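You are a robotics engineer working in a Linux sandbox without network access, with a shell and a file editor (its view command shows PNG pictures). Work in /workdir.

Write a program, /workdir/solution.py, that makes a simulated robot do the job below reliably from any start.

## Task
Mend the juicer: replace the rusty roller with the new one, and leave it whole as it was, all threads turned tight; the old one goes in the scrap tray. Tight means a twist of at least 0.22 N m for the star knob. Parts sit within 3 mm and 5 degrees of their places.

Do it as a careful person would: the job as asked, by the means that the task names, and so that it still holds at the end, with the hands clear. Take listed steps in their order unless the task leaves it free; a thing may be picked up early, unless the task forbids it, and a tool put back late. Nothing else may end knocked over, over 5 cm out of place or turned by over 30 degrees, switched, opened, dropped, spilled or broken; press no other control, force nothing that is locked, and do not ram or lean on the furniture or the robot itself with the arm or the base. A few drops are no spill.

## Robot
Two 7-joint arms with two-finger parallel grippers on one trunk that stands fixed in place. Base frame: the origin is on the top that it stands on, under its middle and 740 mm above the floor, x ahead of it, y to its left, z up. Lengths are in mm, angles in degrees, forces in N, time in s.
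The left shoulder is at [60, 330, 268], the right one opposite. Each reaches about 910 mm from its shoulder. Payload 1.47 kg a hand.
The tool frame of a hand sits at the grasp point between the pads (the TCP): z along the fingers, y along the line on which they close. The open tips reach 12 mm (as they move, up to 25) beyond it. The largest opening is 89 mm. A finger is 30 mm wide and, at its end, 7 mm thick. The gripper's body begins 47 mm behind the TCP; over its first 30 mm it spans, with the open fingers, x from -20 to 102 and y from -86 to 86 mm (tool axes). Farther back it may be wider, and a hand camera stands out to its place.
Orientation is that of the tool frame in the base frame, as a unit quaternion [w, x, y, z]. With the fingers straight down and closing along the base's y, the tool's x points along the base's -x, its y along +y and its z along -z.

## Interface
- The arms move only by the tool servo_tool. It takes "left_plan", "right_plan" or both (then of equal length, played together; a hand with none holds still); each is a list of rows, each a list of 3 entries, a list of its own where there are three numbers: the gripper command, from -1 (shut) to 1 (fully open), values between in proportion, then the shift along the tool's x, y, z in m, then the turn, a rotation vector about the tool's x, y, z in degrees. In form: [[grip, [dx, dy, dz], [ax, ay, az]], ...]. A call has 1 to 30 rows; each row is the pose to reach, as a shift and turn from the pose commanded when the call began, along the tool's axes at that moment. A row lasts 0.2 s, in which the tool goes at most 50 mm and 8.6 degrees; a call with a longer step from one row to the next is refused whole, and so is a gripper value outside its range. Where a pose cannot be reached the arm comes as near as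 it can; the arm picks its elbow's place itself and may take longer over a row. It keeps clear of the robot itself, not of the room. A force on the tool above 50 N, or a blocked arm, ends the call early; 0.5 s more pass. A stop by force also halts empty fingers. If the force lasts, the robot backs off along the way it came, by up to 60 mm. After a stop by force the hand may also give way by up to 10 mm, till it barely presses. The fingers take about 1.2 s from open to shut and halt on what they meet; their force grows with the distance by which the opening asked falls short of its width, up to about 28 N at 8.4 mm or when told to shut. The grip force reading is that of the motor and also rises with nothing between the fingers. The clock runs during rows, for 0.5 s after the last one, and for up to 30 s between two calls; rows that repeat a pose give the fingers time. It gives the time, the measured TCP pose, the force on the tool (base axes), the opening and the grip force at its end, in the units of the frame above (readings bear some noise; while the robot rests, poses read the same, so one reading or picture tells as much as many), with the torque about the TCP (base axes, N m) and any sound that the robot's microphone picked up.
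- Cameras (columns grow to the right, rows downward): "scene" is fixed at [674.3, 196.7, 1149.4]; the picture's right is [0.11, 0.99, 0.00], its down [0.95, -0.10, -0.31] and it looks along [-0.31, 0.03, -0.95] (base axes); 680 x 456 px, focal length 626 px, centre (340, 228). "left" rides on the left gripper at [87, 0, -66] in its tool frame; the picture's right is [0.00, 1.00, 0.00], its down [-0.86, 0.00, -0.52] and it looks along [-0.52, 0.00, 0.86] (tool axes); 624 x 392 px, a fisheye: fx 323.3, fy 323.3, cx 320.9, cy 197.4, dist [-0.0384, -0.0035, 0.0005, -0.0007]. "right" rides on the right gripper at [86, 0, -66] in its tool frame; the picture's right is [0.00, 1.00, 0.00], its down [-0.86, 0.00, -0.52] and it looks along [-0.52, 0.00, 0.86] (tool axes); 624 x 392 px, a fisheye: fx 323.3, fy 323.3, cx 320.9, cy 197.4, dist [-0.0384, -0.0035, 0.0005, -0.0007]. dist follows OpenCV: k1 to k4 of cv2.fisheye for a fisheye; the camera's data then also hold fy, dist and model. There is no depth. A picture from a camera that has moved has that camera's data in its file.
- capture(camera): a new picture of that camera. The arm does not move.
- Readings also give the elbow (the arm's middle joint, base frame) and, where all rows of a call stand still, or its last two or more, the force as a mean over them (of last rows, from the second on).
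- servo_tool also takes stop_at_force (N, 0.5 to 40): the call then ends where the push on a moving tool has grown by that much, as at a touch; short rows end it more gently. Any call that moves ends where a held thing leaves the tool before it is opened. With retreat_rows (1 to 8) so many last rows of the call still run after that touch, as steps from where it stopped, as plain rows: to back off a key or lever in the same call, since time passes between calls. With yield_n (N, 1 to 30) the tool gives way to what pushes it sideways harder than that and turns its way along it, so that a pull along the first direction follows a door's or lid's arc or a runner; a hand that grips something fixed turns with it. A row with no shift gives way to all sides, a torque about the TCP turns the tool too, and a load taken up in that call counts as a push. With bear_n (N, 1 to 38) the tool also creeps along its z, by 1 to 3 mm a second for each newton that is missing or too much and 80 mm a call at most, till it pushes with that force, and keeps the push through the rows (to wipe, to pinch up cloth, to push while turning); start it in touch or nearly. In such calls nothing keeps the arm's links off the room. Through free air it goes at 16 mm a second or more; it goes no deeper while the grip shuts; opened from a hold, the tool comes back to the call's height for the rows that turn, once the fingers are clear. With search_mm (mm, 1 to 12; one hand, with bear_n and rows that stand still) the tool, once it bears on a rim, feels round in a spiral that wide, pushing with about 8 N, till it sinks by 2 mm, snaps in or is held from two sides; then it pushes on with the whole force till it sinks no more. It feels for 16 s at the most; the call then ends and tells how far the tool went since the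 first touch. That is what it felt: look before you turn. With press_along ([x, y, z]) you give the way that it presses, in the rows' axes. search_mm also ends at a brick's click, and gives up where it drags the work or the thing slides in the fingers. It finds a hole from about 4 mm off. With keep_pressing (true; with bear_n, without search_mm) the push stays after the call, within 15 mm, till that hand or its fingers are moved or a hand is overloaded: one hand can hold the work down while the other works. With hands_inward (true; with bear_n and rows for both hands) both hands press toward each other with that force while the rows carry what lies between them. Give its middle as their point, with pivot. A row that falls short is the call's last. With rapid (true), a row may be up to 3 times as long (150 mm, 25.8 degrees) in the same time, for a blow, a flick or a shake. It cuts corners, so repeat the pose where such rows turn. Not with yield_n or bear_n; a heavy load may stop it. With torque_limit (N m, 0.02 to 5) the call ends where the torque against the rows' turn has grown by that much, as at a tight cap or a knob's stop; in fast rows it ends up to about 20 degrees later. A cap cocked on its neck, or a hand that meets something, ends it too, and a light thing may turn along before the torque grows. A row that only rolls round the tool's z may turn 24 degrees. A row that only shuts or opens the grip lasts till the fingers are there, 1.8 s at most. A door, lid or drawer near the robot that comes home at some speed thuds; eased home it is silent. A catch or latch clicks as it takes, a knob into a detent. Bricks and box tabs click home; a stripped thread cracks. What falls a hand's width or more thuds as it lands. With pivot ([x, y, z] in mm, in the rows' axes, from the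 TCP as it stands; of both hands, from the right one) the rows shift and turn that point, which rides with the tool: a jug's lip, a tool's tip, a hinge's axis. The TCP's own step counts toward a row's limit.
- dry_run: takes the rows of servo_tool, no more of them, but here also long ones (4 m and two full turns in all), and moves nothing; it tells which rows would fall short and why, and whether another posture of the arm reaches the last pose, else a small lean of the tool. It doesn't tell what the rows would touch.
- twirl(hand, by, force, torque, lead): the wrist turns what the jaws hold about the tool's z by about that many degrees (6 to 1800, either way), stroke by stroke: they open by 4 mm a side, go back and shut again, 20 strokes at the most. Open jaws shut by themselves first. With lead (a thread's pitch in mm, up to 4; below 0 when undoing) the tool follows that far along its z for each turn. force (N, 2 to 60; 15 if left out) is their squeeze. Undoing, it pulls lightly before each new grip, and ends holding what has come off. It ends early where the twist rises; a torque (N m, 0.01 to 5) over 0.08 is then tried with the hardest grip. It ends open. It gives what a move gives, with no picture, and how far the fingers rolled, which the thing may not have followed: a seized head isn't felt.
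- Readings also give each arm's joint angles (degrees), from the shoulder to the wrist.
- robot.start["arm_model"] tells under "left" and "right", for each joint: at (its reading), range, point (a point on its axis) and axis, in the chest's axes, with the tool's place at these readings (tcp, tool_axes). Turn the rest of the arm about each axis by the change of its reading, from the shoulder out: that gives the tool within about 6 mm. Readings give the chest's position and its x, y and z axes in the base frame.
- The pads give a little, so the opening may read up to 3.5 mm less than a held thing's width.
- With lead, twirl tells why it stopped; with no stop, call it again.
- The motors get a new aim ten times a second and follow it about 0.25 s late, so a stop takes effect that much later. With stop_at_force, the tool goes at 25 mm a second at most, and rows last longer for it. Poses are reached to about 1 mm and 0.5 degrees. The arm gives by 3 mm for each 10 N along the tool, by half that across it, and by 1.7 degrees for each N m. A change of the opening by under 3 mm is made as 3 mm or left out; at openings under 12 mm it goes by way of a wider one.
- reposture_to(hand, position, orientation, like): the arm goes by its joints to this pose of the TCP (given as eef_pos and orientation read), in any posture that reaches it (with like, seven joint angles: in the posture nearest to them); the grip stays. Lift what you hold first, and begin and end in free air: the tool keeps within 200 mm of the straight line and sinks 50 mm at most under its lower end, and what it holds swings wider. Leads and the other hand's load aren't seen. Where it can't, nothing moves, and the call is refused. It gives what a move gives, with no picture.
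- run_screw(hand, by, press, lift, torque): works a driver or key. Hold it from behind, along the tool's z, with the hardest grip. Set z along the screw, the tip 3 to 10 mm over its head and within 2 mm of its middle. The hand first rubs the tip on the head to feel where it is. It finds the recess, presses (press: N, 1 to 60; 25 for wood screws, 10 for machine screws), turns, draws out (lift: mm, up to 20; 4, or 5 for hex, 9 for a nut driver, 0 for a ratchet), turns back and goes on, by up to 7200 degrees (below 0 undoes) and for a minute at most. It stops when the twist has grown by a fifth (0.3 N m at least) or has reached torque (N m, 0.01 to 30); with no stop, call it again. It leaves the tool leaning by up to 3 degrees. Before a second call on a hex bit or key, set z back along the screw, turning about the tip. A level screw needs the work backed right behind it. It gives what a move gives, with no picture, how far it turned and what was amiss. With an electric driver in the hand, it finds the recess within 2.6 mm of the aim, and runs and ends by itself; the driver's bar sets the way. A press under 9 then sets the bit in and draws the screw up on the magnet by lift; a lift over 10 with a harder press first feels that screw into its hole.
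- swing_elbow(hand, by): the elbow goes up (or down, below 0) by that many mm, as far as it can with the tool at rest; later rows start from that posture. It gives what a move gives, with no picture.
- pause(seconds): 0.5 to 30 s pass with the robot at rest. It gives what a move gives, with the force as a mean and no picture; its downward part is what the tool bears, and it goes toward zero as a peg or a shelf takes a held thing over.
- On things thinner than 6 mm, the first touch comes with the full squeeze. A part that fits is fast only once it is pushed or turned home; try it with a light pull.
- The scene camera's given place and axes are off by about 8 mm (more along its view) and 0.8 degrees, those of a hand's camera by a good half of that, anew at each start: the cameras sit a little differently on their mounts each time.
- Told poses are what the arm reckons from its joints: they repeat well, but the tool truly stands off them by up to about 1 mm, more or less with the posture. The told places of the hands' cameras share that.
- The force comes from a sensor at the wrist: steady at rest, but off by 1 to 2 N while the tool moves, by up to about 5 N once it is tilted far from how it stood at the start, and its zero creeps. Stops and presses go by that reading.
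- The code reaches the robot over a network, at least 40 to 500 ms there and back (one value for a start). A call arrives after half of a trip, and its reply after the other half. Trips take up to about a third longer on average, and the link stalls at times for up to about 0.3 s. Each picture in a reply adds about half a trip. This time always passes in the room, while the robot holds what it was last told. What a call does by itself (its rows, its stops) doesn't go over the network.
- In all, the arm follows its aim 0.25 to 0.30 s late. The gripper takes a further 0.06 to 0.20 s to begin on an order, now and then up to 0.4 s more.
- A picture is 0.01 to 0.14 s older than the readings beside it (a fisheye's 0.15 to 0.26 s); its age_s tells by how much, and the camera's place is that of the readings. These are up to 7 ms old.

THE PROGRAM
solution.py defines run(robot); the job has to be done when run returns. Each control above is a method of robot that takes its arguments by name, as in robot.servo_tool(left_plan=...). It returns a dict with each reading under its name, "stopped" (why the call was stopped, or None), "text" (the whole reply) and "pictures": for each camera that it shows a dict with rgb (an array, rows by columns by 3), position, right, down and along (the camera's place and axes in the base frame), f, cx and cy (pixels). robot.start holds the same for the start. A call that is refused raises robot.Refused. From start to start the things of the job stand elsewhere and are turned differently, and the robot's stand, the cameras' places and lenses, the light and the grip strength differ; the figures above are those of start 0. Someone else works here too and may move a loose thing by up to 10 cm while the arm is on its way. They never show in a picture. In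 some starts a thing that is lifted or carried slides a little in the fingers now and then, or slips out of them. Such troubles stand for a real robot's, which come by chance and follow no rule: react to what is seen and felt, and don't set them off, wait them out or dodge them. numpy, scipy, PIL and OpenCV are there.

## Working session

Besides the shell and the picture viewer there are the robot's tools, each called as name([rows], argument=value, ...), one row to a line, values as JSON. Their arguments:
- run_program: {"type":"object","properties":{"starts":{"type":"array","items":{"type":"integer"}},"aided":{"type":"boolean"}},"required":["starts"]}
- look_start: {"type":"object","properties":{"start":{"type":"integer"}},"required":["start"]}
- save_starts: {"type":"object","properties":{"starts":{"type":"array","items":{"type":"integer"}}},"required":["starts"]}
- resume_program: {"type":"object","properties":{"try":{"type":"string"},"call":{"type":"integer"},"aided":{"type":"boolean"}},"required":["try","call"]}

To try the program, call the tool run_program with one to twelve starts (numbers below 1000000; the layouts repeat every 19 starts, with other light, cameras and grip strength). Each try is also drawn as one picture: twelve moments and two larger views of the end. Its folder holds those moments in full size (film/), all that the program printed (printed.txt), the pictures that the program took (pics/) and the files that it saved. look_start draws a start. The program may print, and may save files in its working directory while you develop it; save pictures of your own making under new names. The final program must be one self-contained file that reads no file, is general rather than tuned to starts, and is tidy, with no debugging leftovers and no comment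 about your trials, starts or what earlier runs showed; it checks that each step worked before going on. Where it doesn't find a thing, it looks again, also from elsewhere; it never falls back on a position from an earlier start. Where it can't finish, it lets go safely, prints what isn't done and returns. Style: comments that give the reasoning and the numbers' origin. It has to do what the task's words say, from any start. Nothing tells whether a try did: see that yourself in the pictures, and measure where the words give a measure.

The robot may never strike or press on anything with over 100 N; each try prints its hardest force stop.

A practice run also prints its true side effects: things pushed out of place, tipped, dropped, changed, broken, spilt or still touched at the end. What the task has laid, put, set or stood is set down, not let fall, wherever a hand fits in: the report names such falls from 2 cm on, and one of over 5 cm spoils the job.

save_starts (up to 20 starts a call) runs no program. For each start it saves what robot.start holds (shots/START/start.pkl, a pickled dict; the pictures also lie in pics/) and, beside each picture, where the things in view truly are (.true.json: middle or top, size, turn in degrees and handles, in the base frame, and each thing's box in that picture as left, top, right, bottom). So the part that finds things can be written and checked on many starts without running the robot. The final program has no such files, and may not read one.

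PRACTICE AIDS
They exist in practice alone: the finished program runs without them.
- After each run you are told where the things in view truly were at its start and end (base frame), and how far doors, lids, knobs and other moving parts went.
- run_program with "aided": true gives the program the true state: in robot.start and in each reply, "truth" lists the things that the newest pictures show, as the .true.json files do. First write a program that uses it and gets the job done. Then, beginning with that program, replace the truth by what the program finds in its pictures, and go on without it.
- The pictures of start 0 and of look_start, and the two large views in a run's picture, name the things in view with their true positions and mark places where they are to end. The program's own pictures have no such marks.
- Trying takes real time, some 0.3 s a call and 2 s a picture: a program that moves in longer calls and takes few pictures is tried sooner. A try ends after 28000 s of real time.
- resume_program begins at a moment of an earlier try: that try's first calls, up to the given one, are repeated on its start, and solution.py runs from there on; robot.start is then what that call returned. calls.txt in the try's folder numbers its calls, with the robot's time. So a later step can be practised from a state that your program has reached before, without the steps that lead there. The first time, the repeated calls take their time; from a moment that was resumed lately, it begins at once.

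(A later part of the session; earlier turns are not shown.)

```bash
cd /workdir && cat src/k_kin.py src/m_arm.py
```

```text
# ---------------------------------------------------------------------------
# The arm
# ---------------------------------------------------------------------------

class Linkage:
    """One arm's joints, from robot.start["arm_model"], in the base frame."""

    def __init__(self, model, chest):
        self.zero = np.array(model["at"], float)
        self.range = np.array(model["range"], float)
        self.points = chest(model["point"])
        self.axes = [unit(chest.R @ axis) for axis in np.array(model["axis"], float)]
        self.tool = chest * Frame(model["tcp"], np.array(model["tool_axes"], float).T)
        self.shoulder = self.points[0]

    def forward(self, joints):
        """The tool's pose, and each joint's point and axis."""
        R, p = np.eye(3), np.zeros(3)
        points, axes = np.empty((7, 3)), np.empty((7, 3))
        for i, angle in enumerate(joints - self.zero):
            points[i], axes[i] = R @ self.points[i] + p, R @ self.axes[i]
            R = R @ turn(self.axes[i], angle)
            p = points[i] - R @ self.points[i]
        return Frame(p, R) * self.tool, points, axes

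    def follow(self, joints, pose):
        """The joints after a short step to the pose, or None if it is out of reach.

        The arm's own controller takes the least joint motion, and so does this.
        """
        # Joints keep 3 degrees off their stops, or as far as they were.
        low, high = np.minimum(self.range[:, 0] + 3, joints), np.maximum(self.range[:, 1] - 3, joints)
        for _ in range(7):
            tool, points, axes = self.forward(joints)
            spin = pose.R @ tool.R.T
            spin = np.array([spin[2, 1] - spin[1, 2], spin[0, 2] - spin[2, 0], spin[1, 0] - spin[0, 1]])
            error = np.concatenate([(pose.p - tool.p) / 300.0, spin / 2])
            if np.linalg.norm(error) < 0.002:
                return joints if ((joints >= low) & (joints <= high)).all() else None
            jacobian = np.vstack([np.cross(axes, tool.p - points).T / 300.0, axes.T])
            step = jacobian.T @ np.linalg.solve(jacobian @ jacobian.T + 1e-4 * np.eye(6), error)
            joints = joints + np.degrees(step)
        return None

    def swing(self, joints):
        """A measure, in degrees, of how far the elbow has swung aside from the top of its circle."""
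        wrist = self.forward(joints)[1][4] - self.shoulder
        return wrap(joints[0] - np.sign(self.axes[0][2]) * bearing(wrist)) - joints[2]

    def swung(self, joints, goal):
        """Postures, the tool at rest, that swing the elbow to the goal or as near as it gets.

        Left alone, the elbow drifts aside as the hand moves about, and the joints wind up to their stops.
        """
        postures, tool, miss = [joints], self.forward(joints)[0], goal - self.swing(joints)
        while abs(miss) > 25:
            joints = self.follow(joints + np.sign(miss) * np.array([18, 0, -18, 0, 0, 0, 0]), tool)
            if joints is None or abs(goal - self.swing(joints)) > abs(miss) - 4:
                break
            postures.append(joints)
            miss = goal - self.swing(joints)
        return postures

    def stretch(self, pose):
        """How far the wrist is from the shoulder. It lies 247 mm behind the TCP and 76 mm to the near side."""
        x, y, z = pose.local(self.shoulder)
        return math.hypot(math.hypot(x, y) - 76, z + 247)


ROOM_TO_GRIP = 2.5  # things are seen to within 1 mm, and the hand stands up to 1 mm off


def hand_balls(opening):
    """Balls (x, y, z, radius) that cover the hand, in the tool's frame."""
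    pad = opening / 2
    # The tips swing on an arc: 12 mm beyond the TCP when open, 24 mm from half open on.
    tip = np.interp(opening, (40, 70, 89), (24, 19, 12))
    balls = [(86, 0, -86, 27), (52, 0, -100, 18), (-42, 0, -97, 23), (-42, 0, -120, 23)]
    balls += [(0, 0, -79, 32)] + [(0, 0, z, 46) for z in (-165, -205, -250)]
    for side in (-1, 1):
        balls += [(x, side * (pad + 4), tip - 4, 4) for x in (-11, 0, 11)]
        balls += [(x, side * (pad + 6), tip - back, 6) for x in (-9, 0, 9) for back in (13, 25, 37)]
        balls += [(0, side * (pad + 15), tip - 56, 16), (0, side * (pad + 22), -62, 19)]
        balls += [(0, side * 22, z, 32) for z in (-79, -115)]
    return np.array(balls, float)


def finger_solids(opening):
    """What the fingers hide from the hand's camera, with 2 mm to spare."""
    pad, tip = opening / 2, np.interp(opening, (40, 70, 89), (24, 19, 12))
    solids = [box((-25, 25), (-60, 60), (-90, -44), "hand")]
    for side in (-1, 1):
        solids += [box((-17, 17), side * np.array([pad - 1.5, pad + 15]), (tip - 50, tip + 2), "hand"),
                   box((-20, 20), side * np.array([pad - 1.5, pad + 42]), (-70, tip - 36), "hand")]
    return solids


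def covering_balls(solids):
    """Balls along each cylinder, or all over each box."""
    balls = []
    for solid in solids:
        radius = solid.half[0] if solid.is_round else solid.half.min()
        spans = [np.linspace(-1, 1, int(h / max(radius, 9)) + 1) * max(h - radius / 2, 0)
                 if h > radius or solid.is_round and i == 2 else [0.0] for i, h in enumerate(solid.half)]
        balls += [(*solid.frame(p), radius) for p in itertools.product(*spans)]
    return np.array(balls, float).reshape(-1, 4)


def stance(point, heading, tilt=0.0):
    """A pose of the hand as five numbers, which paths can blend."""
    return np.array([*point, heading, tilt], float)


def pinch(point, heading, tilt, depth, floor=0.0):
    """The stance that has a point between the pads, depth mm beyond the TCP.

    Where the pads' lower corner would come within 4 mm of the floor, the point moves toward that corner.
    """
    spot, corner = hand_pose((0, 0, 0), heading, tilt)([(0, 0, depth), (-15 * np.sign(tilt), 0, 24)])
    below = max(spot[2] - corner[2], 0.1)
    spot += (corner - spot) * np.clip((floor + 4 + below - point[2]) / below, 0, 0.85)
    return stance(point - spot, heading, tilt)


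def raised(five, by):
    return five + (0, 0, by, 0, 0)


def pose_of(five):
    return hand_pose(five[:3], five[3], five[4])


def blend(corners, step, turn_step):
    """Stances along straight lines through the corners, without the first."""
    out = []
    for a, b in zip(corners, corners[1:]):
        count = max(np.linalg.norm(b[:3] - a[:3]) / step, np.linalg.norm(b[3:] - a[3:]) / turn_step)
        count = math.ceil(count - 1e-3)
        out += [a + (b - a) * (i + 1) / count for i in range(count)]
    return out


class Arm:
    """One arm: its readings, its plain moves and the planning of free paths."""

    def __init__(self, robot, hand):
        start = robot.start
        chest = Frame(start["chest position"], np.array(start["chest axes"], float).T)
        self.robot, self.hand = robot, hand
        self.linkage = Linkage(start["arm_model"][hand], chest)
        self.foot = self.linkage.shoulder * (1, 1, 0)
        self.read(start)
        self.aim, self.jaws = self.pose, self.opening
        self.load, self.load_width = [], 0.0
        self.dice = np.random.default_rng(0)

    def order(self, control, **arguments):
        try:
            reply = getattr(self.robot, control)(**arguments)
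        except self.robot.Refused as refusal:
            raise Trouble(f"the robot refused an order ({refusal})") from refusal
        self.read(reply)
        return reply["stopped"]

    def read(self, reply):
        def reading(name):
            return np.array(reply[f"{self.hand}_{name}"], float)

        w, x, y, z = reading("orientation")
        self.pose = Frame(reading("eef_pos"), Rotation.from_quat([x, y, z, w]).as_matrix())
        self.joints, self.torque = reading("joint angles"), reading("wrist_torque")
        self.force = reading("mean force" if f"{self.hand}_mean force" in reply else "ft_force")
        self.opening, self.squeeze = float(reading("opening")), float(reading("grasp_force"))

    @property
    def at(self):
        return stance(self.aim.p, heading_of(self.aim), tilt_of(self.aim))

    def near(self, five):
        """The hand's stance, its heading within half a turn of the given one's."""
        at = self.at
        at[3] = five[3] + wrap(at[3] - five[3])
        return at

    def rows(self, poses):
        grip = float(np.clip(self.jaws / 44.5 - 1, -1, 1))
        return [[grip, (self.aim.local(pose.p) / 1000).tolist(),
                 turn_vector(self.aim.R.T @ pose.R).tolist()] for pose in poses]

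    def call(self, rows, end, **options):
        """Plays rows that end at this pose; gives the reason if they were cut short."""
        stopped = self.order("servo_tool", **{f"{self.hand}_plan": rows}, **options)
        # The measured pose lags the commanded one by friction, and by 6 mm under a push of 20 N,
        # so the command is kept as long as it is known.
        astray = np.linalg.norm(self.pose.p - end.p) > 10 or np.linalg.norm(turn_vector(self.pose.R.T @ end.R)) > 3
        self.aim = self.pose if stopped or astray or "bear_n" in options else end
        # A thing may also go between two calls; then only the opening tells.
        if "left the tool" in (stopped or "") or self.load and self.opening < self.load_width - 4:
            raise Lost("the thing slipped out of the fingers")
        return stopped or ("fell short" if astray else None)

    def play(self, stances, **options):
        poses = [pose_of(five) for five in stances]
        # 20 rows of 8 degrees keep a call's turn under the half turn at which it would wrap.
        for first in range(0, len(poses), 20):
            part = poses[first:first + 20]
            stopped = self.call(self.rows(part), part[-1], **options)
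            if stopped:
                return stopped
        return None

    def move(self, *corners, step=40.0):
        """Through free air; the last 6 mm are slow, so that the arm is at rest for a picture."""
        corners = [self.near(corners[0]), *corners]
        stances = blend(corners, step, 8.0)
        if not stances:
            return
        before = ([corners[0]] + stances)[-2]
        stances[-1:] = [before + (stances[-1] - before) * part for part in (0.75, 1.0, 1.0)]
        stopped = self.play(stances)
        if stopped:
            raise Trouble(f"a move through free air ended early ({stopped})")
        # Nothing pushes the hand here, so the reading tells where the command has got to.
        miss = self.aim.inverse() * self.pose
        self.aim = self.aim.nudged(np.concatenate([miss.p, turn_vector(miss.R)]) / 2)

    def feel(self, goal, force, slowly=0.0):
        """A straight move that ends at a touch; tells whether it did.

        The stop comes 0.3 s late, so the last mm are made at half the speed.
        """
        start = self.near(goal)
        length = np.linalg.norm((goal - start)[:3])
        between = goal + (start - goal) * min(1.0, slowly / max(length, 0.01))
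        stances = blend([start, between], 5.0, 3.0) + blend([between, goal], 2.5, 3.0)
        return bool(self.play(stances + [goal, goal], stop_at_force=force))

    def touch_down(self, goal, force, slowly):
        """Sinks to the goal and up to 8 mm further; gives how far above it the touch came."""
        touched = self.feel(raised(goal, -8), force, slowly + 8)
        return self.pose.p[2] - goal[2] if touched else -math.inf

    def roll(self, angle, rise, pace=23.0, pull=0.0, **options):
        """Turns the upright hand anticlockwise as it rises, then pulls up by some mm."""
        count = math.ceil(abs(angle) / pace)
        steps = [(rise * (i + 1) / count, angle * (i + 1) / count) for i in range(count)]
        steps += [(rise + pull, angle)] * 3
        grip = self.rows([self.aim])[0][0]
        rows = [[grip, [0.0, 0.0, -up / 1000], [0.0, 0.0, -by]] for up, by in [(0.0, 0.0)] + steps]
        return self.call(rows, self.aim * upright((0, 0, -rise - pull), -angle), **options)

    def grip(self, opening):
        self.jaws = opening
        self.call(self.rows([self.aim]), self.aim)

    def body(self, joints):
        """Balls round the upper arm and the forearm, whose housings stand out sideways."""
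        points = self.linkage.forward(joints)[1]
        upper = [(*points[1] + (points[3] - points[1]) * part, 85) for part in (0.0, 0.35, 0.7, 1.0)]
        fore = [(*points[3] + (points[4] - points[3]) * part, 72) for part in (0.25, 0.5, 0.75, 1.0)]
        return np.array(upper + fore)

    def column(self):
        """The arm's own foot and shoulder."""
        x, y, _ = self.foot
        return [post(x, y, 64, (0, 10), "white"), post(x, y, 50, (0, 200), "white"),
                post(x, y, 60, (170, 330), "white")]

    def solids(self):
        """The whole arm, as an obstacle for the other one."""
        points = self.linkage.forward(self.joints)[1]
        hand = [post(0, 0, max(60, self.opening), (-310, 25), "white"),
                box((0, 112), (-25, 25), (-115, -60), "black")]
        links = [rod(points[1], points[3], 90, "white"), rod(points[3], points[4], 80, "white")]
        return self.column() + links + placed(hand, self.pose)

    def gaps(self, stances, obstacles, opening=None, load=None):
        """The least gap of hand and load at each stance."""
        balls = np.vstack([hand_balls(self.opening if opening is None else opening),
                           covering_balls(self.load if load is None else load)])
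        points = np.array([pose_of(five)(balls[:, :3]) for five in stances])
        return clearance(obstacles + self.column(), points, balls[:, 3]).min(1)

    def trace(self, joints, stances, obstacles, swing=0.0, airy=-1):
        """The joints at the end of a path, or None if the arm can't follow it freely; and its halts.

        Before and after its first airy stances it halts to swing the elbow, and between them if need be.
        """
        linkage, postures, halts = self.linkage, [joints], []
        for index, five in enumerate(stances):
            if index <= airy and (index in (0, airy) or index > halts[-1] + 2 and abs(linkage.swing(joints) - swing) > 65):
                postures += linkage.swung(joints, swing)[1:]
                halts.append(index)
            joints = linkage.follow(postures[-1], pose_of(five))
            # The shoulder is about to turn over when the third joint passes 90 degrees, the wrist when it straightens.
            if joints is None or abs(joints[2]) > 90 > abs(postures[0][2]) or joints[5] < min(15, postures[0][5] - 5):
                return None, halts
            postures.append(joints)
        bodies = np.array([self.body(posture) for posture in postures])
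        gaps = clearance(obstacles, bodies[:, 1:, :3], bodies[:, 1:, 3]).min(1)
        return (joints if gaps.min() >= min(gaps[0] - 1, 10) else None), halts

    def detours(self, start, goal):
        """Paths up, across and down, straight or bowed round the shoulder, the shortest first.

        After them come the same paths with their corners shaken, to get out from under something.
        """
        paths = []
        a, b = start[:3] * (1, 1, 0) - self.foot, goal[:3] * (1, 1, 0) - self.foot
        swing = wrap(bearing(b) - bearing(a))
        top = max(start[2], goal[2])
        # The wrist's stop lies where the camera faces the shoulder; the turn must not pass there.
        spin = wrap(goal[3] - bearing(b)) - wrap(start[3] - bearing(a)) + swing
        heights = [top] + [z for z in (130, 175, 215, 255, 295, 345, 400) if z > top + 10]
        for height, bow in itertools.product(heights, (0, 260, 340)):
            up, over, end = start.copy(), goal.copy(), goal.copy()
            up[2] = over[2] = height
            over[3] = end[3] = start[3] + spin
            corners = [start, up, over, end]
            if bow:
                for index, part in enumerate((0.25, 0.75)):
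                    via = up + (over - up) * index
                    via[:2] = (self.foot + bow * level(bearing(a) + swing * part))[:2]
                    corners.insert(2 + index, via)
            paths.append(corners)
        paths.sort(key=lambda corners: len(blend(corners, 20.0, 4.0)))
        yield from paths
        for corners in paths * 2:
            yield [start, *(five + self.dice.normal(0, (55, 55, 25, 0, 0)) for five in corners[1:-1]), corners[-1]]

    def route(self, goal, obstacles, then=(), start=None, joints=None, opening=None, load=None):
        """A free way to the goal, or None: its legs, the elbow's swing and the joints after it.

        The arm must also be able to follow the stances that come then.
        """
        start = self.at if start is None else start
        ends = self.gaps([start, goal], obstacles, opening, load)
        if ends[1] < 0 or not self.spans([goal, *then]):
            return None

        def is_free(corners):
            stances = np.array([start] + blend(corners, 12.0, 6.0))
            # 18 mm of room on the way; near its ends the path is as tight as they are.
            near = [min(gap, 18) - 1 + 0.15 * np.linalg.norm((stances - five)[:, :2], axis=1)
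                    for gap, five in zip(ends, (start, corners[-1]))]
            return self.spans(stances[4::2]) and (
                self.gaps(stances, obstacles, opening, load) >= np.minimum(17, np.minimum(*near))).all()

        for corners in itertools.islice(filter(is_free, self.detours(start, goal)), 0, 7, 2):
            path = blend(corners, 40.0, 8.0)
            rest = [corners[-1]] + blend([five + corners[-1] - goal for five in (goal, *then)], 40.0, 12.0)
            for swing in (0, 60, -60):
                after, halts = self.trace(self.joints if joints is None else joints, path + rest, obstacles,
                                          swing, len(path))
                if after is not None:
                    return [path[a:b] for a, b in zip(halts, halts[1:])], swing, after
        return None

    def approaches(self, goals, rise, obstacles, opening, load=None, **state):
        """Those goals that the hand can come straight down on from rise mm, each with the joints there."""
        for goal in goals:
            above = raised(goal, rise)
            if (self.spans([goal]) and self.gaps([goal], obstacles, opening, [])[0] >= ROOM_TO_GRIP
                    and self.gaps(blend([goal, above], 8.0, 8.0), obstacles, opening, []).min() >= ROOM_TO_GRIP):
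                found = self.route(above, obstacles, [goal], opening=opening, load=load, **state)
                if found:
                    yield goal, found[2]

    def spans(self, stances):
        """A quick test of reach: the elbow's range lets the wrist be 134 to 649 mm from the shoulder."""
        return all(152 < self.linkage.stretch(pose_of(five)) < 640 for five in stances)

    def go_above(self, goals, rise, obstacles, opening, suits=None):
        """Goes rise mm above the first goal that will do, and gives that goal, or None."""
        for goal, joints in self.approaches(goals, rise, obstacles, opening):
            if (suits is None or suits(goal, joints)) and self.travel(raised(goal, rise), obstacles, [goal]):
                return goal
        return None

    def outward(self, point):
        return bearing(point[:2] - self.foot[:2])

    def headings(self, point, step=15):
        """Headings for the hand over a point, from the wrist's mid-range out."""
        return [self.outward(point) + by for by in sorted(range(-135, 136, step), key=abs)]

    def roll_range(self, obstacles, opening):
        """How far the hand can turn on the spot, clockwise and anticlockwise."""
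        at, limits = self.at, []
        for way in (-15, 15):
            joints, angle = self.joints, 0
            while way * (wrap(at[3] - self.outward(at)) + angle + way) <= 15 * 140:
                step = [at + (0, 0, 0, angle + way, 0)]
                joints = self.trace(joints, step, obstacles)[0]
                if joints is None or self.gaps(step, obstacles, opening, [])[0] < 3:
                    break
                angle += way
            limits.append(angle)
        return limits

    def swing_elbow(self, swing):
        """As far as the robot will, by postures so close together that the hand stays within 3 mm."""
        x, y, z, w = Rotation.from_matrix(self.aim.R).as_quat().tolist()
        for posture in self.linkage.swung(self.joints, swing)[1:]:
            try:
                self.order("reposture_to", hand=self.hand, position=self.aim.p.tolist(), orientation=[w, x, y, z],
                           like=posture.tolist())
            except Trouble:
                return

    def allowed(self, stances):
        """Asks the robot, which knows its own shape best, about every other one of the first 20 rows."""
        rows = self.rows([pose_of(five) for five in stances[:20:2]])
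        return "fall short" not in self.robot.dry_run(**{f"{self.hand}_plan": rows})["text"]

    def travel(self, goal, obstacles, then=()):
        """Goes to the goal if there is a free path; gently with a load."""
        found = self.route(goal, obstacles, then)
        if found is None:
            return False
        legs, swing, _ = found
        for leg in legs:
            self.swing_elbow(swing)
            if not self.allowed(leg):
                return False
            self.move(*leg, step=20.0 if self.load else 45.0)
        self.swing_elbow(swing)
        return True

    def loosen(self, obstacles):
        """Short free moves, the best of 80 chance ones each, till all joints are 12 degrees off their stops."""
        def leeway(joints):
            return -1.0 if joints is None else np.abs(self.linkage.range.T - joints).min()

        for _ in range(4):
            if leeway(self.joints) > 12:
                break
            least, ways = min(self.gaps([self.at], obstacles)[0] - 1, 17), []
            for change in self.dice.normal((0, 0, 20, 0, 0), (40, 40, 30, 25, 20), (80, 5)):
                path = blend([self.at, self.at + change], 12.0, 6.0)
                if self.gaps(path, obstacles).min() > least and self.spans(path):
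                    ways.append((leeway(self.trace(self.joints, path, obstacles)[0]), path))
            gain, path = max(ways, key=lambda way: way[0], default=(0.0, None))
            if gain > leeway(self.joints) + 3 and self.allowed(path):
                self.move(path[-1], step=20.0)

    def unwind(self, obstacles):
        """A shoulder that has turned over comes back as the arm reaches far out with its elbow aside."""
        self.loosen(obstacles)
        for by in (0, 20, -20, 40, -40, 60, -60):
            heading = self.outward(self.at) + by
            if abs(self.joints[2]) > 90:
                self.travel(stance(self.foot + 560 * level(heading) + 300 * UP, heading), obstacles)
```

```bash
cd /workdir && cat src/p_parts.py src/r_bench.py
```

```text
# ---------------------------------------------------------------------------
# The parts: how each is found, and how it may be gripped
# ---------------------------------------------------------------------------

class Part:
    """A thing with its pose on the bench or, while it is held, its pose in the tool's frame (grip)."""

    colour, size, height = "", (), 0.0  # the patch that the search looks for
    sure = 0.3  # the share of its edges that a fit must find; a fit to bare bench gets under 0.2
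    slack = (15, 10)  # how far a guess may be off, in mm and degrees
    foot, middle = 0.0, 0.0  # heights on its own axis
    handled = False  # what is handled may fall, and come to rest anyhow
    endwise = False  # whether it is gripped by its end faces

    def __init__(self, name, model):
        self.name, self.model = name, model
        self.home = self.pose = self.grip = self.last_seen = None

    @property
    def standing(self):
        return self.pose is not None and self.pose.R[2, 2] > 0.98

    def near_home(self, height):
        """Within the task's 3 mm and 5 degrees of its place in the juicer, or up to height mm above that."""
        if self.pose is None or self.home is None:
            return False
        x, y, z = self.pose.p - self.home.p
        return math.hypot(x, y) < 3 and -3 < z < height and self.pose.R[2, 2] > math.cos(math.radians(5))

    @property
    def in_place(self):
        return self.near_home(3)

    def lose(self, where):
        self.pose, self.last_seen = None, where

    def looks(self):
        """The model whose edges are fitted."""
        return self.model

    def guesses(self, find, tumbled):
        """Rough poses, given a function that finds patches; if tumbled, also those after a fall."""
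        return find(self.colour, self.size, self.height)

    def fit(self, views, pose, scenery, free=False):
        """Fits its place and its turn on the bench; if free, also its height and its lean."""
        axis, (shift, swivel) = pose.R[:, 2], self.slack
        frame = upright(pose((0, 0, self.middle)), pose.yaw if abs(axis[2]) > 0.98 else bearing(axis))
        slack = (shift, shift, 15 * free, 15 * (free or abs(axis[2]) < 0.05), 15 * free, swivel)
        moved, share = fit(views, placed(self.looks(), frame.inverse() * pose), frame, slack, scenery)
        pose = moved * frame.inverse() * pose
        if self.handled and self.colour in ("black", "rust") and len(views) > 1:
            # Any dark corner offers edges to a dark thing. Where it truly is, over half of it has its colour.
            share *= ramp(coverage(views, placed(self.looks(), pose), scenery), 0.05, 0.4)
        if free:
            # A thing at rest neither floats nor sinks into another; the balls are good to some mm.
            balls = covering_balls(placed(self.model, pose))
            share *= -18 < clearance(scenery, balls[:, :3], balls[:, 3]).min() < 8
        return pose, share

    def swivel(self, before):
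        """How far it has turned on the bench, where that matters to the grip."""
        if abs(self.pose.R[2, 2]) > 0.95:
            return 0.0
        return wrap(2 * (bearing(self.pose.R[:, 2]) - bearing(before.R[:, 2]))) / 2

    def taken(self, grip):
        """Its frame as it is reckoned with in the hand."""
        return grip


class Tray(Part):
    colour, size, height = "blue", (180, 110), 20.0

    def holds(self, part):
        if part.pose is None:
            return False
        x, y, z = np.abs(self.pose.local(part.pose.p))
        return x < 70 and y < 40 and z < 32


class Block(Part):
    colour, size, height = "rust", (60, 60), BLOCK_TOP
    sure = 0.45


class Leaflet(Part):
    colour, size, height = "grey", (420, 50), 20.0
    slack = (30, 6)

    def guesses(self, find, tumbled):
        return [frame * upright((0, 0, 0), flip) for frame in super().guesses(find, tumbled)[:2] for flip in (0, 180)]


class Knob(Part):
    colour, size, height = "black", (34,), 22.0
    sure, slack, middle, handled = 0.25, (8, 15), 20.75, True
    width, opening, rise = 34.0, 48.0, 55.0  # rise: how far above its grasp the hand is clear of it
    play = 4.5  # how far off its height may be felt when it is seated
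    footprint = [(0, 0, 20)]  # discs (x, y, radius) that cover it on the bench
    leans = (0, 90, -90)  # how it may be set down, the best first
    righting = 3  # so many of its first grasps, when it lies, serve to stand it up

    @property
    def in_place(self):
        """On its stud, screwed down or not."""
        return self.near_home(THREAD + 4)

    def looks(self):
        return STAR

    def guesses(self, find, tumbled):
        """On its sleeve; or on its head or the head's rim, and then the brass sleeve gives it away."""
        poses = super().guesses(find, tumbled)
        for frame in find("brass", (17,), 21)[:2] if tumbled else []:
            poses.append(pointing(frame.p + 27 * UP, -UP))
            poses += [pointing(frame.p + 17 * UP - 7 * level(angle), level(angle)) for angle in range(0, 360, 45)]
        return poses

    def fit(self, views, pose, scenery, free=False):
        """The star repeats every 60 degrees, and a fit draws it in from 15."""
        fits = [super().fit(views, pose, scenery, free)]
        if fits[0][1] > 0.1:
            for spin in (20, 40):
                fits.append(super().fit(views, fits[0][0] * upright((0, 0, 0), spin), scenery, free))
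        return max(fits, key=lambda found: found[1])

    def grasps(self, arm):
        """Always across the head. Near the bench the hand can tilt from -40 to 58 degrees, which
        is enough to give a fallen knob a quarter turn; failing that, it is only moved."""
        head, axis = self.pose((0, 0, self.middle)), self.pose.R[:, 2]
        if self.in_place:
            ways = itertools.product(arm.headings(head), [0])
        elif abs(axis[2]) > 0.95:
            tilts = (0, 20, -20, 35, -35, 50) if self.standing else (54, -37, 0)
            ways = [(heading, tilt) for tilt in tilts for heading in arm.headings(head)]
        else:
            ways = [(bearing(-axis), 54), (bearing(-axis), 50), (bearing(axis), -37)]
            ways += [(bearing(axis) + side, tilt) for tilt in (0, 25, -25, 45, -37) for side in (0, 180)]
        # An upright hand covers the head with its pads, whose tips stay 6 mm above the knob's foot.
        floor = lowest(placed(self.model, self.pose))
        return [pinch(head, heading, tilt, 17 if tilt else KNOB_GRIP - self.middle, floor) for heading, tilt in ways]


class Plate(Part):
    colour, size, height = "green", (200, 99), 8.0
    sure, handled = 0.45, True
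    width, opening, rise, play = 13.0, 36.0, 55.0, 3.0
    footprint = [(x, HANDLE_Y, 58) for x in (-55, 0, 55)]
    leans, righting = (0,), 8

    def looks(self):
        return PLATE + PLATE_MARKS

    def guesses(self, find, tumbled):
        return [frame * upright((0, 0, 0), flip) * Frame((0, -HANDLE_Y, 0))
                for frame in super().guesses(find, tumbled)[:2] for flip in (0, 180)]

    def swivel(self, before):
        return wrap(self.pose.yaw - before.yaw)

    def grasps(self, arm):
        """The pads cover the handle's bar, and their tips pass 4 mm above the rollers' pins."""
        sides = sorted((0, 180), key=lambda side: abs(wrap(self.home.yaw + side - arm.outward(self.home.p))))
        bar, slope = self.pose((0, HANDLE_Y, 37.5)), math.degrees(math.asin(self.pose.R[2, 0]))
        return [pinch(bar, self.pose.yaw + side, tilt + (-slope if side else slope), 11.5)
                for tilt in (0, 15, -15, 30) for side in sides]


class Roller(Part):
    """Both of its ends are alike, so its frame's z is kept pointing upward, or toward the wrist."""

    slack, foot, handled, rusty = (10, 12), -62.0, True, False
    rise, play, righting = 80.0, 8.0, 10
    footprint = [(0, 0, 62)]

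    @property
    def width(self):
        return 78.0 if self.endwise else 44.0

    @property
    def opening(self):
        """Wide round a roller that a touch would tip off its pin."""
        return 89.0 if self.endwise else 72.0 if self.standing and not self.in_place else 57.0

    @property
    def leans(self):
        """Held endwise it lies at any tilt of the hand, so these are tilts then."""
        return (0, 25, -25) if self.endwise else (90, -90)

    @property
    def colour(self):
        return "rust" if self.rusty else "grey"

    @property
    def sure(self):
        """Any step may pass for an edge of polished steel, so more of them are asked for."""
        return 0.3 if self.rusty else 0.5

    def looks(self):
        return roller("rust", "rust") if self.rusty else roller("mirror", "steel")

    def guesses(self, find, tumbled):
        """Standing on a pin, lying, or leaning on something with one end."""
        poses = [frame.shifted(62 * UP) for frame in find(self.colour, (44,), 101)[:2]]
        for frame in find(self.colour, (78, 44), 32)[:2]:
            poses.append(pointing(frame.p + 22 * UP, frame.R[:, 0]))
            poses += [pointing(frame.p + 40 * UP, side * frame.R[:, 0] + 0.7 * UP) for side in (-1, 1) if tumbled]
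        return poses

    def fit(self, views, pose, scenery, free=False):
        pose, share = super().fit(views, pose, scenery, free or 0.3 < pose.R[2, 2] < 0.9 and len(views) > 1)
        return (pose if pose.R[2, 2] >= 0 else pose * HALF_TURN), share

    def taken(self, grip):
        return grip if grip.R[2, 2] < 0 else grip * HALF_TURN

    def grasps(self, arm):
        """Across the body. A standing roller is held high, so that it hangs; a lying one at its middle,
        and the new one so that a quarter turn of the hand will stand it up. Endwise, the tips stay
        2 mm off the pins even after the 4 mm that they advance as they shut."""
        middle, axis = self.pose.p, self.pose.R[:, 2]
        if self.endwise:
            return [pinch(middle, bearing(axis) + side, tilt, 12 + 4 + 6 + 2)
                    for tilt in (0, 15, -15, 30, -30, 45) for side in (90, -90) if axis[2] < 0.15]
        if self.in_place:
            ways = itertools.product((0, -10, 10, -20, 20), self.ring_headings(arm))
        else:
            ways = itertools.product((0, -12, 12, -24, 24, -36, 36), arm.headings(middle))
        if self.standing:
            # Held off the pads' middle, it leaves the fingers more room on one side.
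            return [pinch(middle + 21 * UP + aside * level(heading), heading, tilt, 12)
                    for tilt, heading in ways for aside in ((-4, 4) if tilt else (0,))]
        tilts = (52, 58, 45, 35, -37, -25, 25, -12, 12, 0)
        return [pinch(middle + along * axis, bearing(axis) + side, tilt, 12, lowest(placed(self.model, self.pose)))
                for along in ((20, 0) if axis[2] > 0.3 else (0, 15, -15))
                for tilt in (tilts[::-1] if self.rusty else tilts) for side in (0, 180)]

    def ring_headings(self, arm):
        """Between its two neighbours the fingers fit only when they close along the ring of rollers."""
        return sorted((self.home.yaw, self.home.yaw + 180), key=lambda h: abs(wrap(h - arm.outward(self.home.p))))


# ---------------------------------------------------------------------------
# The bench: what stands where
# ---------------------------------------------------------------------------

class Bench:
    """Finds the things, keeps track of them, and takes the pictures for it."""

    def __init__(self, robot):
        self.robot, self.mount = robot, Frame()
        self.arms = [Arm(robot, hand) for hand in ("left", "right")]
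        self.arm, self.idle = self.arms
        self.juicer, self.held, self.views = None, None, []
        self.knobs = [Knob("star knob", KNOB) for _ in STUDS]
        self.plate = Plate("cheek plate", PLATE)
        self.rollers = [Roller("roller", roller()) for _ in BUSHES]
        self.old, self.new = None, Roller("new roller", roller())
        self.tray, self.leaflet = Tray("scrap tray", TRAY), Leaflet("leaflet", LEAFLET)
        self.block = Block("block", BLOCK)

    def solids(self, *without, seen=False):
        """All that is known to stand there; if seen, as a camera sees it."""
        solids = MAST + self.idle.solids() + (self.arm.column() if seen else [])
        if self.juicer is None:
            # Till the juicer is found, nothing on the bench is taken to be over 270 mm high.
            return solids + [box((0, 1000), (-1000, 1000), (0, 270), "unsure")]
        solids += placed(ROOM + ([] if self.juicer in without else BED + FITTINGS), self.juicer)
        for part in [*self.knobs, self.plate, *self.rollers, self.new, self.tray, self.leaflet, self.block]:
            if part.pose is not None and part not in without:
                solids += placed(part.looks() if seen and part is self.plate else part.model, part.pose)
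        return solids

    def look(self):
        arm = self.arm
        picture = self.robot.capture(camera=arm.hand)["pictures"][arm.hand]
        load = [Solid(solid.frame, solid.half + 2, solid.is_round, "hand") for solid in arm.load]
        return View(picture, self.mount, placed(finger_solids(arm.opening) + load, arm.pose))

    def look_down_on(self, point, heights, turns, count):
        """Up to count views of a point, from these heights and turns off the wrist's mid-range."""
        arm, views, used = self.arm, [], set()
        outward = arm.outward(point)
        # An upright hand can't come nearer than 200 mm to its shoulder's axis.
        reach = np.linalg.norm((point - arm.foot)[:2])
        point = point * (1, 1, 0) + max(0, 215 - reach) * level(outward)
        for height, by in itertools.product(heights, turns):
            goal = stance(point + 25 * level(outward + by) + height * UP, outward + by)
            if len(views) < count and by not in used and arm.travel(goal, self.solids()):
                used.add(by)
                views.append(self.look())
        return views

    def area(self, point=None, within=170):
        """The bench, or the part of it round a point."""
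        if point is None:
            return self.juicer, (-560, 560), BENCH[1]
        return Frame(point * (1, 1, 0)), (-within, within), (-within, within)

    def locate(self, part, views, area=None):
        """Fits the part where it was last seen, and wherever else these views suggest.

        It takes several views to tell how a fallen thing lies, and on what.
        """
        scenery, tumbled = self.solids(part, seen=True), part.handled and len(views) > 1
        area = area or self.area(part.pose and part.pose.p)

        def guesses(floors):
            return part.guesses(lambda *patch: search(views, *patch, area, scenery, floors=floors), tumbled)

        poses = [pose for pose in (part.pose, part.home if tumbled else None) if pose]
        fits = [part.fit(views, pose, scenery) for pose in poses + ([] if part.in_place else guesses([0.0]))]
        fits.sort(key=lambda found: -found[1])
        if tumbled:
            # A free fit always finds a few more edges, so it has to be clearly better.
            poses = [pose for pose, _ in fits[:3]] + ([] if part.in_place else guesses(FLOORS))
            fits += [(pose, 0.85 * share) for pose, share in (part.fit(views, pose, scenery, True) for pose in poses)]
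        pose, share = max(fits, key=lambda found: found[1], default=(None, 0))
        dbg("locate", part.name, len(views), len(fits), sorted([round(float(f[1]), 2) for f in fits])[::-1][:5], pose and (self.juicer.local(pose.p), self.juicer.R.T @ pose.R[:, 2], round(wrap(pose.yaw - self.juicer.yaw), 1)), part.pose and pose and np.linalg.norm(part.pose.p - pose.p).round(1), dbg_err(self, part, pose))
        if share >= part.sure:
            part.pose = pose
        return share >= part.sure

    def inspect(self, part):
        """A closer look from up to three sides."""
        heights = [part.pose.p[2] + by for by in (160, 220, 290)]
        views = self.look_down_on(part.pose.p, heights, (-70, 0, 70, -120, 120), 3)
        return len(views) > 1 and self.locate(part, views)

    def seek(self, part):
        """Looks for a part from ever new places, those nearest to where it was last seen first."""
        last = self.juicer.p if part.last_seen is None else part.last_seen
        spots = [self.juicer((x, y, 0)) for x in range(-450, 451, 180) for y in (-200, 0, 200, 400)]
        spots = [last] + sorted(spots, key=lambda spot: np.linalg.norm((spot - last)[:2]))
        views = []
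        for spot in spots:
            part.pose = None
            fresh = self.look_down_on(spot, (300, 350), (-50, 50, 0), 2 if spot is last else 1)
            views = (views + fresh)[-3:]
            if fresh and self.locate(part, views, self.area()) and (not part.handled or self.inspect(part)):
                return
        part.pose = None
        raise Trouble(f"the {part.name} was not found")

    def spot_juicer(self, views):
        """The juicer's place to a few cm, by its green plate; its handle and label tell the front."""
        model = BED + FITTINGS + placed(PLATE + PLATE_MARKS, Frame(PLATE_SEAT * UP))
        model += [solid for x, y in STUDS for solid in placed(KNOB, Frame((x, y, KNOB_SEAT)))]
        model += [solid for x, y in BUSHES for solid in placed(roller(), Frame((x, y, ROLLER_SEAT)))]
        bench = [box((-2000, 2000), (-2000, 2000), (-40, 0), "wood")]
        for frame in search(views, "green", (200, 99), KNOB_SEAT, (Frame(), (0, 900), (-800, 800)), bench):
            ways = []
            for flip in (0, 180):
                guess = frame * upright((0, 0, 0), flip) * Frame((0, -HANDLE_Y, 0))
                ways.append([fit([view], model, guess, (30, 30, 0, 0, 0, 10), bench, (16, 12, 8, 5, 3, 2))
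                             for view in views])
            fits = max(ways, key=lambda fits: sum(share for _, share in fits))
            # The hands' cameras are told more truly than the scene's, which comes first.
            pose, share = max(fits[1:] + [(fits[0][0], fits[0][1] * 0.6)], key=lambda found: found[1])
            if share > 0.28:
                return pose
        return None

    def find_juicer(self):
        pictures = self.robot.start["pictures"]
        views = [View(pictures["scene"])]
        views += [View(pictures[arm.hand], None, placed(finger_solids(arm.opening), arm.pose)) for arm in self.arms]
        lookouts = itertools.product((0, 40, -40, 75, -75), (self.arms, self.arms[::-1]))
        while (pose := self.spot_juicer(views)) is None:
            angle, (self.arm, self.idle) = next(lookouts, (None, self.arms))
            if angle is None:
                raise Trouble("the juicer was not found")
            if self.arm.travel(stance(self.arm.foot + 330 * level(angle) + 400 * UP, angle), self.solids()):
                views = [View(self.robot.capture(camera="scene")["pictures"]["scene"]), self.look()]
        self.arm, self.idle = sorted(self.arms, key=lambda arm: np.linalg.norm(arm.foot - pose.p))
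        self.settle(pose)

    def settle(self, pose):
        """Sets the juicer's pose, and with it those of the parts in it."""
        self.juicer = pose
        homes = [upright((x, y, KNOB_SEAT)) for x, y in STUDS] + [Frame(PLATE_SEAT * UP)]
        middle = np.mean(BUSHES, 0)
        homes += [upright((x, y, ROLLER_SEAT), bearing((x, y) - middle)) for x, y in BUSHES]
        for part, home in zip([*self.knobs, self.plate, *self.rollers], homes):
            part.home = part.pose = pose * home

    def park_idle(self):
        """Folds the other arm away, toward the robot's middle, where no furniture is."""
        if np.linalg.norm((self.idle.pose.p - self.juicer.p)[:2]) > 580:
            return
        self.arm, self.idle = self.idle, self.arm
        arm, inward = self.arm, -np.sign(self.arm.foot[1])
        spots = [stance(arm.foot + reach * level(inward * angle) + 330 * UP, inward * (angle - 30))
                 for reach in (200, 240, 280, 330, 400) for angle in range(-15, 61, 15)]
        spots.sort(key=lambda spot: -np.linalg.norm(spot[:2] - self.juicer.p[:2]))
        obstacles, arm.jaws = self.solids(), 0.0
        arm.unwind(obstacles)
        for spot in spots:
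            if arm.gaps([spot], obstacles)[0] > 45 and arm.travel(spot, obstacles):
                break
        self.arm, self.idle = self.idle, self.arm

    def survey(self):
        """Views from all round fix the juicer, the camera's seat on its mount and all else."""
        self.find_juicer()
        self.park_idle()
        arm, juicer = self.arm, self.juicer
        arm.unwind(self.solids())
        outward = arm.outward(juicer.p)
        # 300 mm up, the fingers clear the leaflet, whose place isn't known yet.
        goals = [stance(juicer.p + 50 * level(outward + by) + 300 * UP, outward + by) for by in (-110, -35, 35, 110)]
        goals = goals[::-1] if wrap(arm.at[3] - outward) > 0 else goals
        goals += [stance(juicer.p + 30 * level(juicer.yaw + side) + 230 * UP, juicer.yaw + side) for side in (0, 180)]
        goals += [stance(point, arm.outward(point)) for point in juicer([(-200, 0, 300), (200, 0, 300)])]
        self.views = [self.look() for goal in goals if arm.travel(goal, self.solids())]
        inside = [*self.knobs, self.plate, *self.rollers]
        model = BED + FITTINGS + [solid for part in inside for solid in placed(
            part.looks() if part is self.plate else part.model, juicer.inverse() * part.pose)]
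        pose, share = fit(self.views, model, juicer, (20, 20, 0, 0, 0, 3), self.solids(juicer, *inside, seen=True),
                          (24, 16, 12, 8, 5, 3, 2, 2), calibrate=True)
        if len(self.views) < 4 or share < 0.4:
            raise Trouble("the juicer could not be measured")
        self.mount = self.views[0].told.inverse() * self.views[0].camera
        self.settle(pose)
        dbg("juicer", pose.p, pose.yaw, share, len(self.views), self.mount.p, turn_vector(self.mount.R), "coarse off", pose.local(juicer.p))
        self.old = max(self.rollers, key=self.rustiness)
        self.old.name, self.old.rusty = "rusty roller", True
        dbg("rust", [round(self.rustiness(r), 2) for r in self.rollers])
        for part in (self.leaflet, self.tray, self.block, self.new):
            if not self.locate(part, self.views, self.area()) and part is not self.block:
                self.seek(part)

    def rustiness(self, part):
        """How red the roller's upper pin is, where the survey's views show it."""
        point, reds = part.pose((0, 0, 60)), []
        for view in self.views:
            pixel = view.project(point)[None]
            if view.holds(pixel)[0] and view.cast(pixel, self.solids())[1][0] > np.linalg.norm(point - view.camera.p) - 9:
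                reds.append(sample(view.tones, pixel[None])[0, 0, 0])
        return float(np.median(reds)) if reds else 0.0

    def bare(self, points, views):
        """For each point on the bench, whether the views show plain wood there."""
        scenery, wood, other = self.solids(seen=True), 0, 0
        for view in views:
            pixels = view.project(points)
            shown = view.holds(pixels) & (view.cast(pixels, scenery)[0] == "wood")
            shades = sample(view.balanced, pixels[None])[0]
            strange = sum(likeness(shades, colour) for colour in ("grey", "green", "blue", "rust")) > 0.5
            wood, other = wood + (shown & ~strange), other + (shown & strange)
        return wood > other
```

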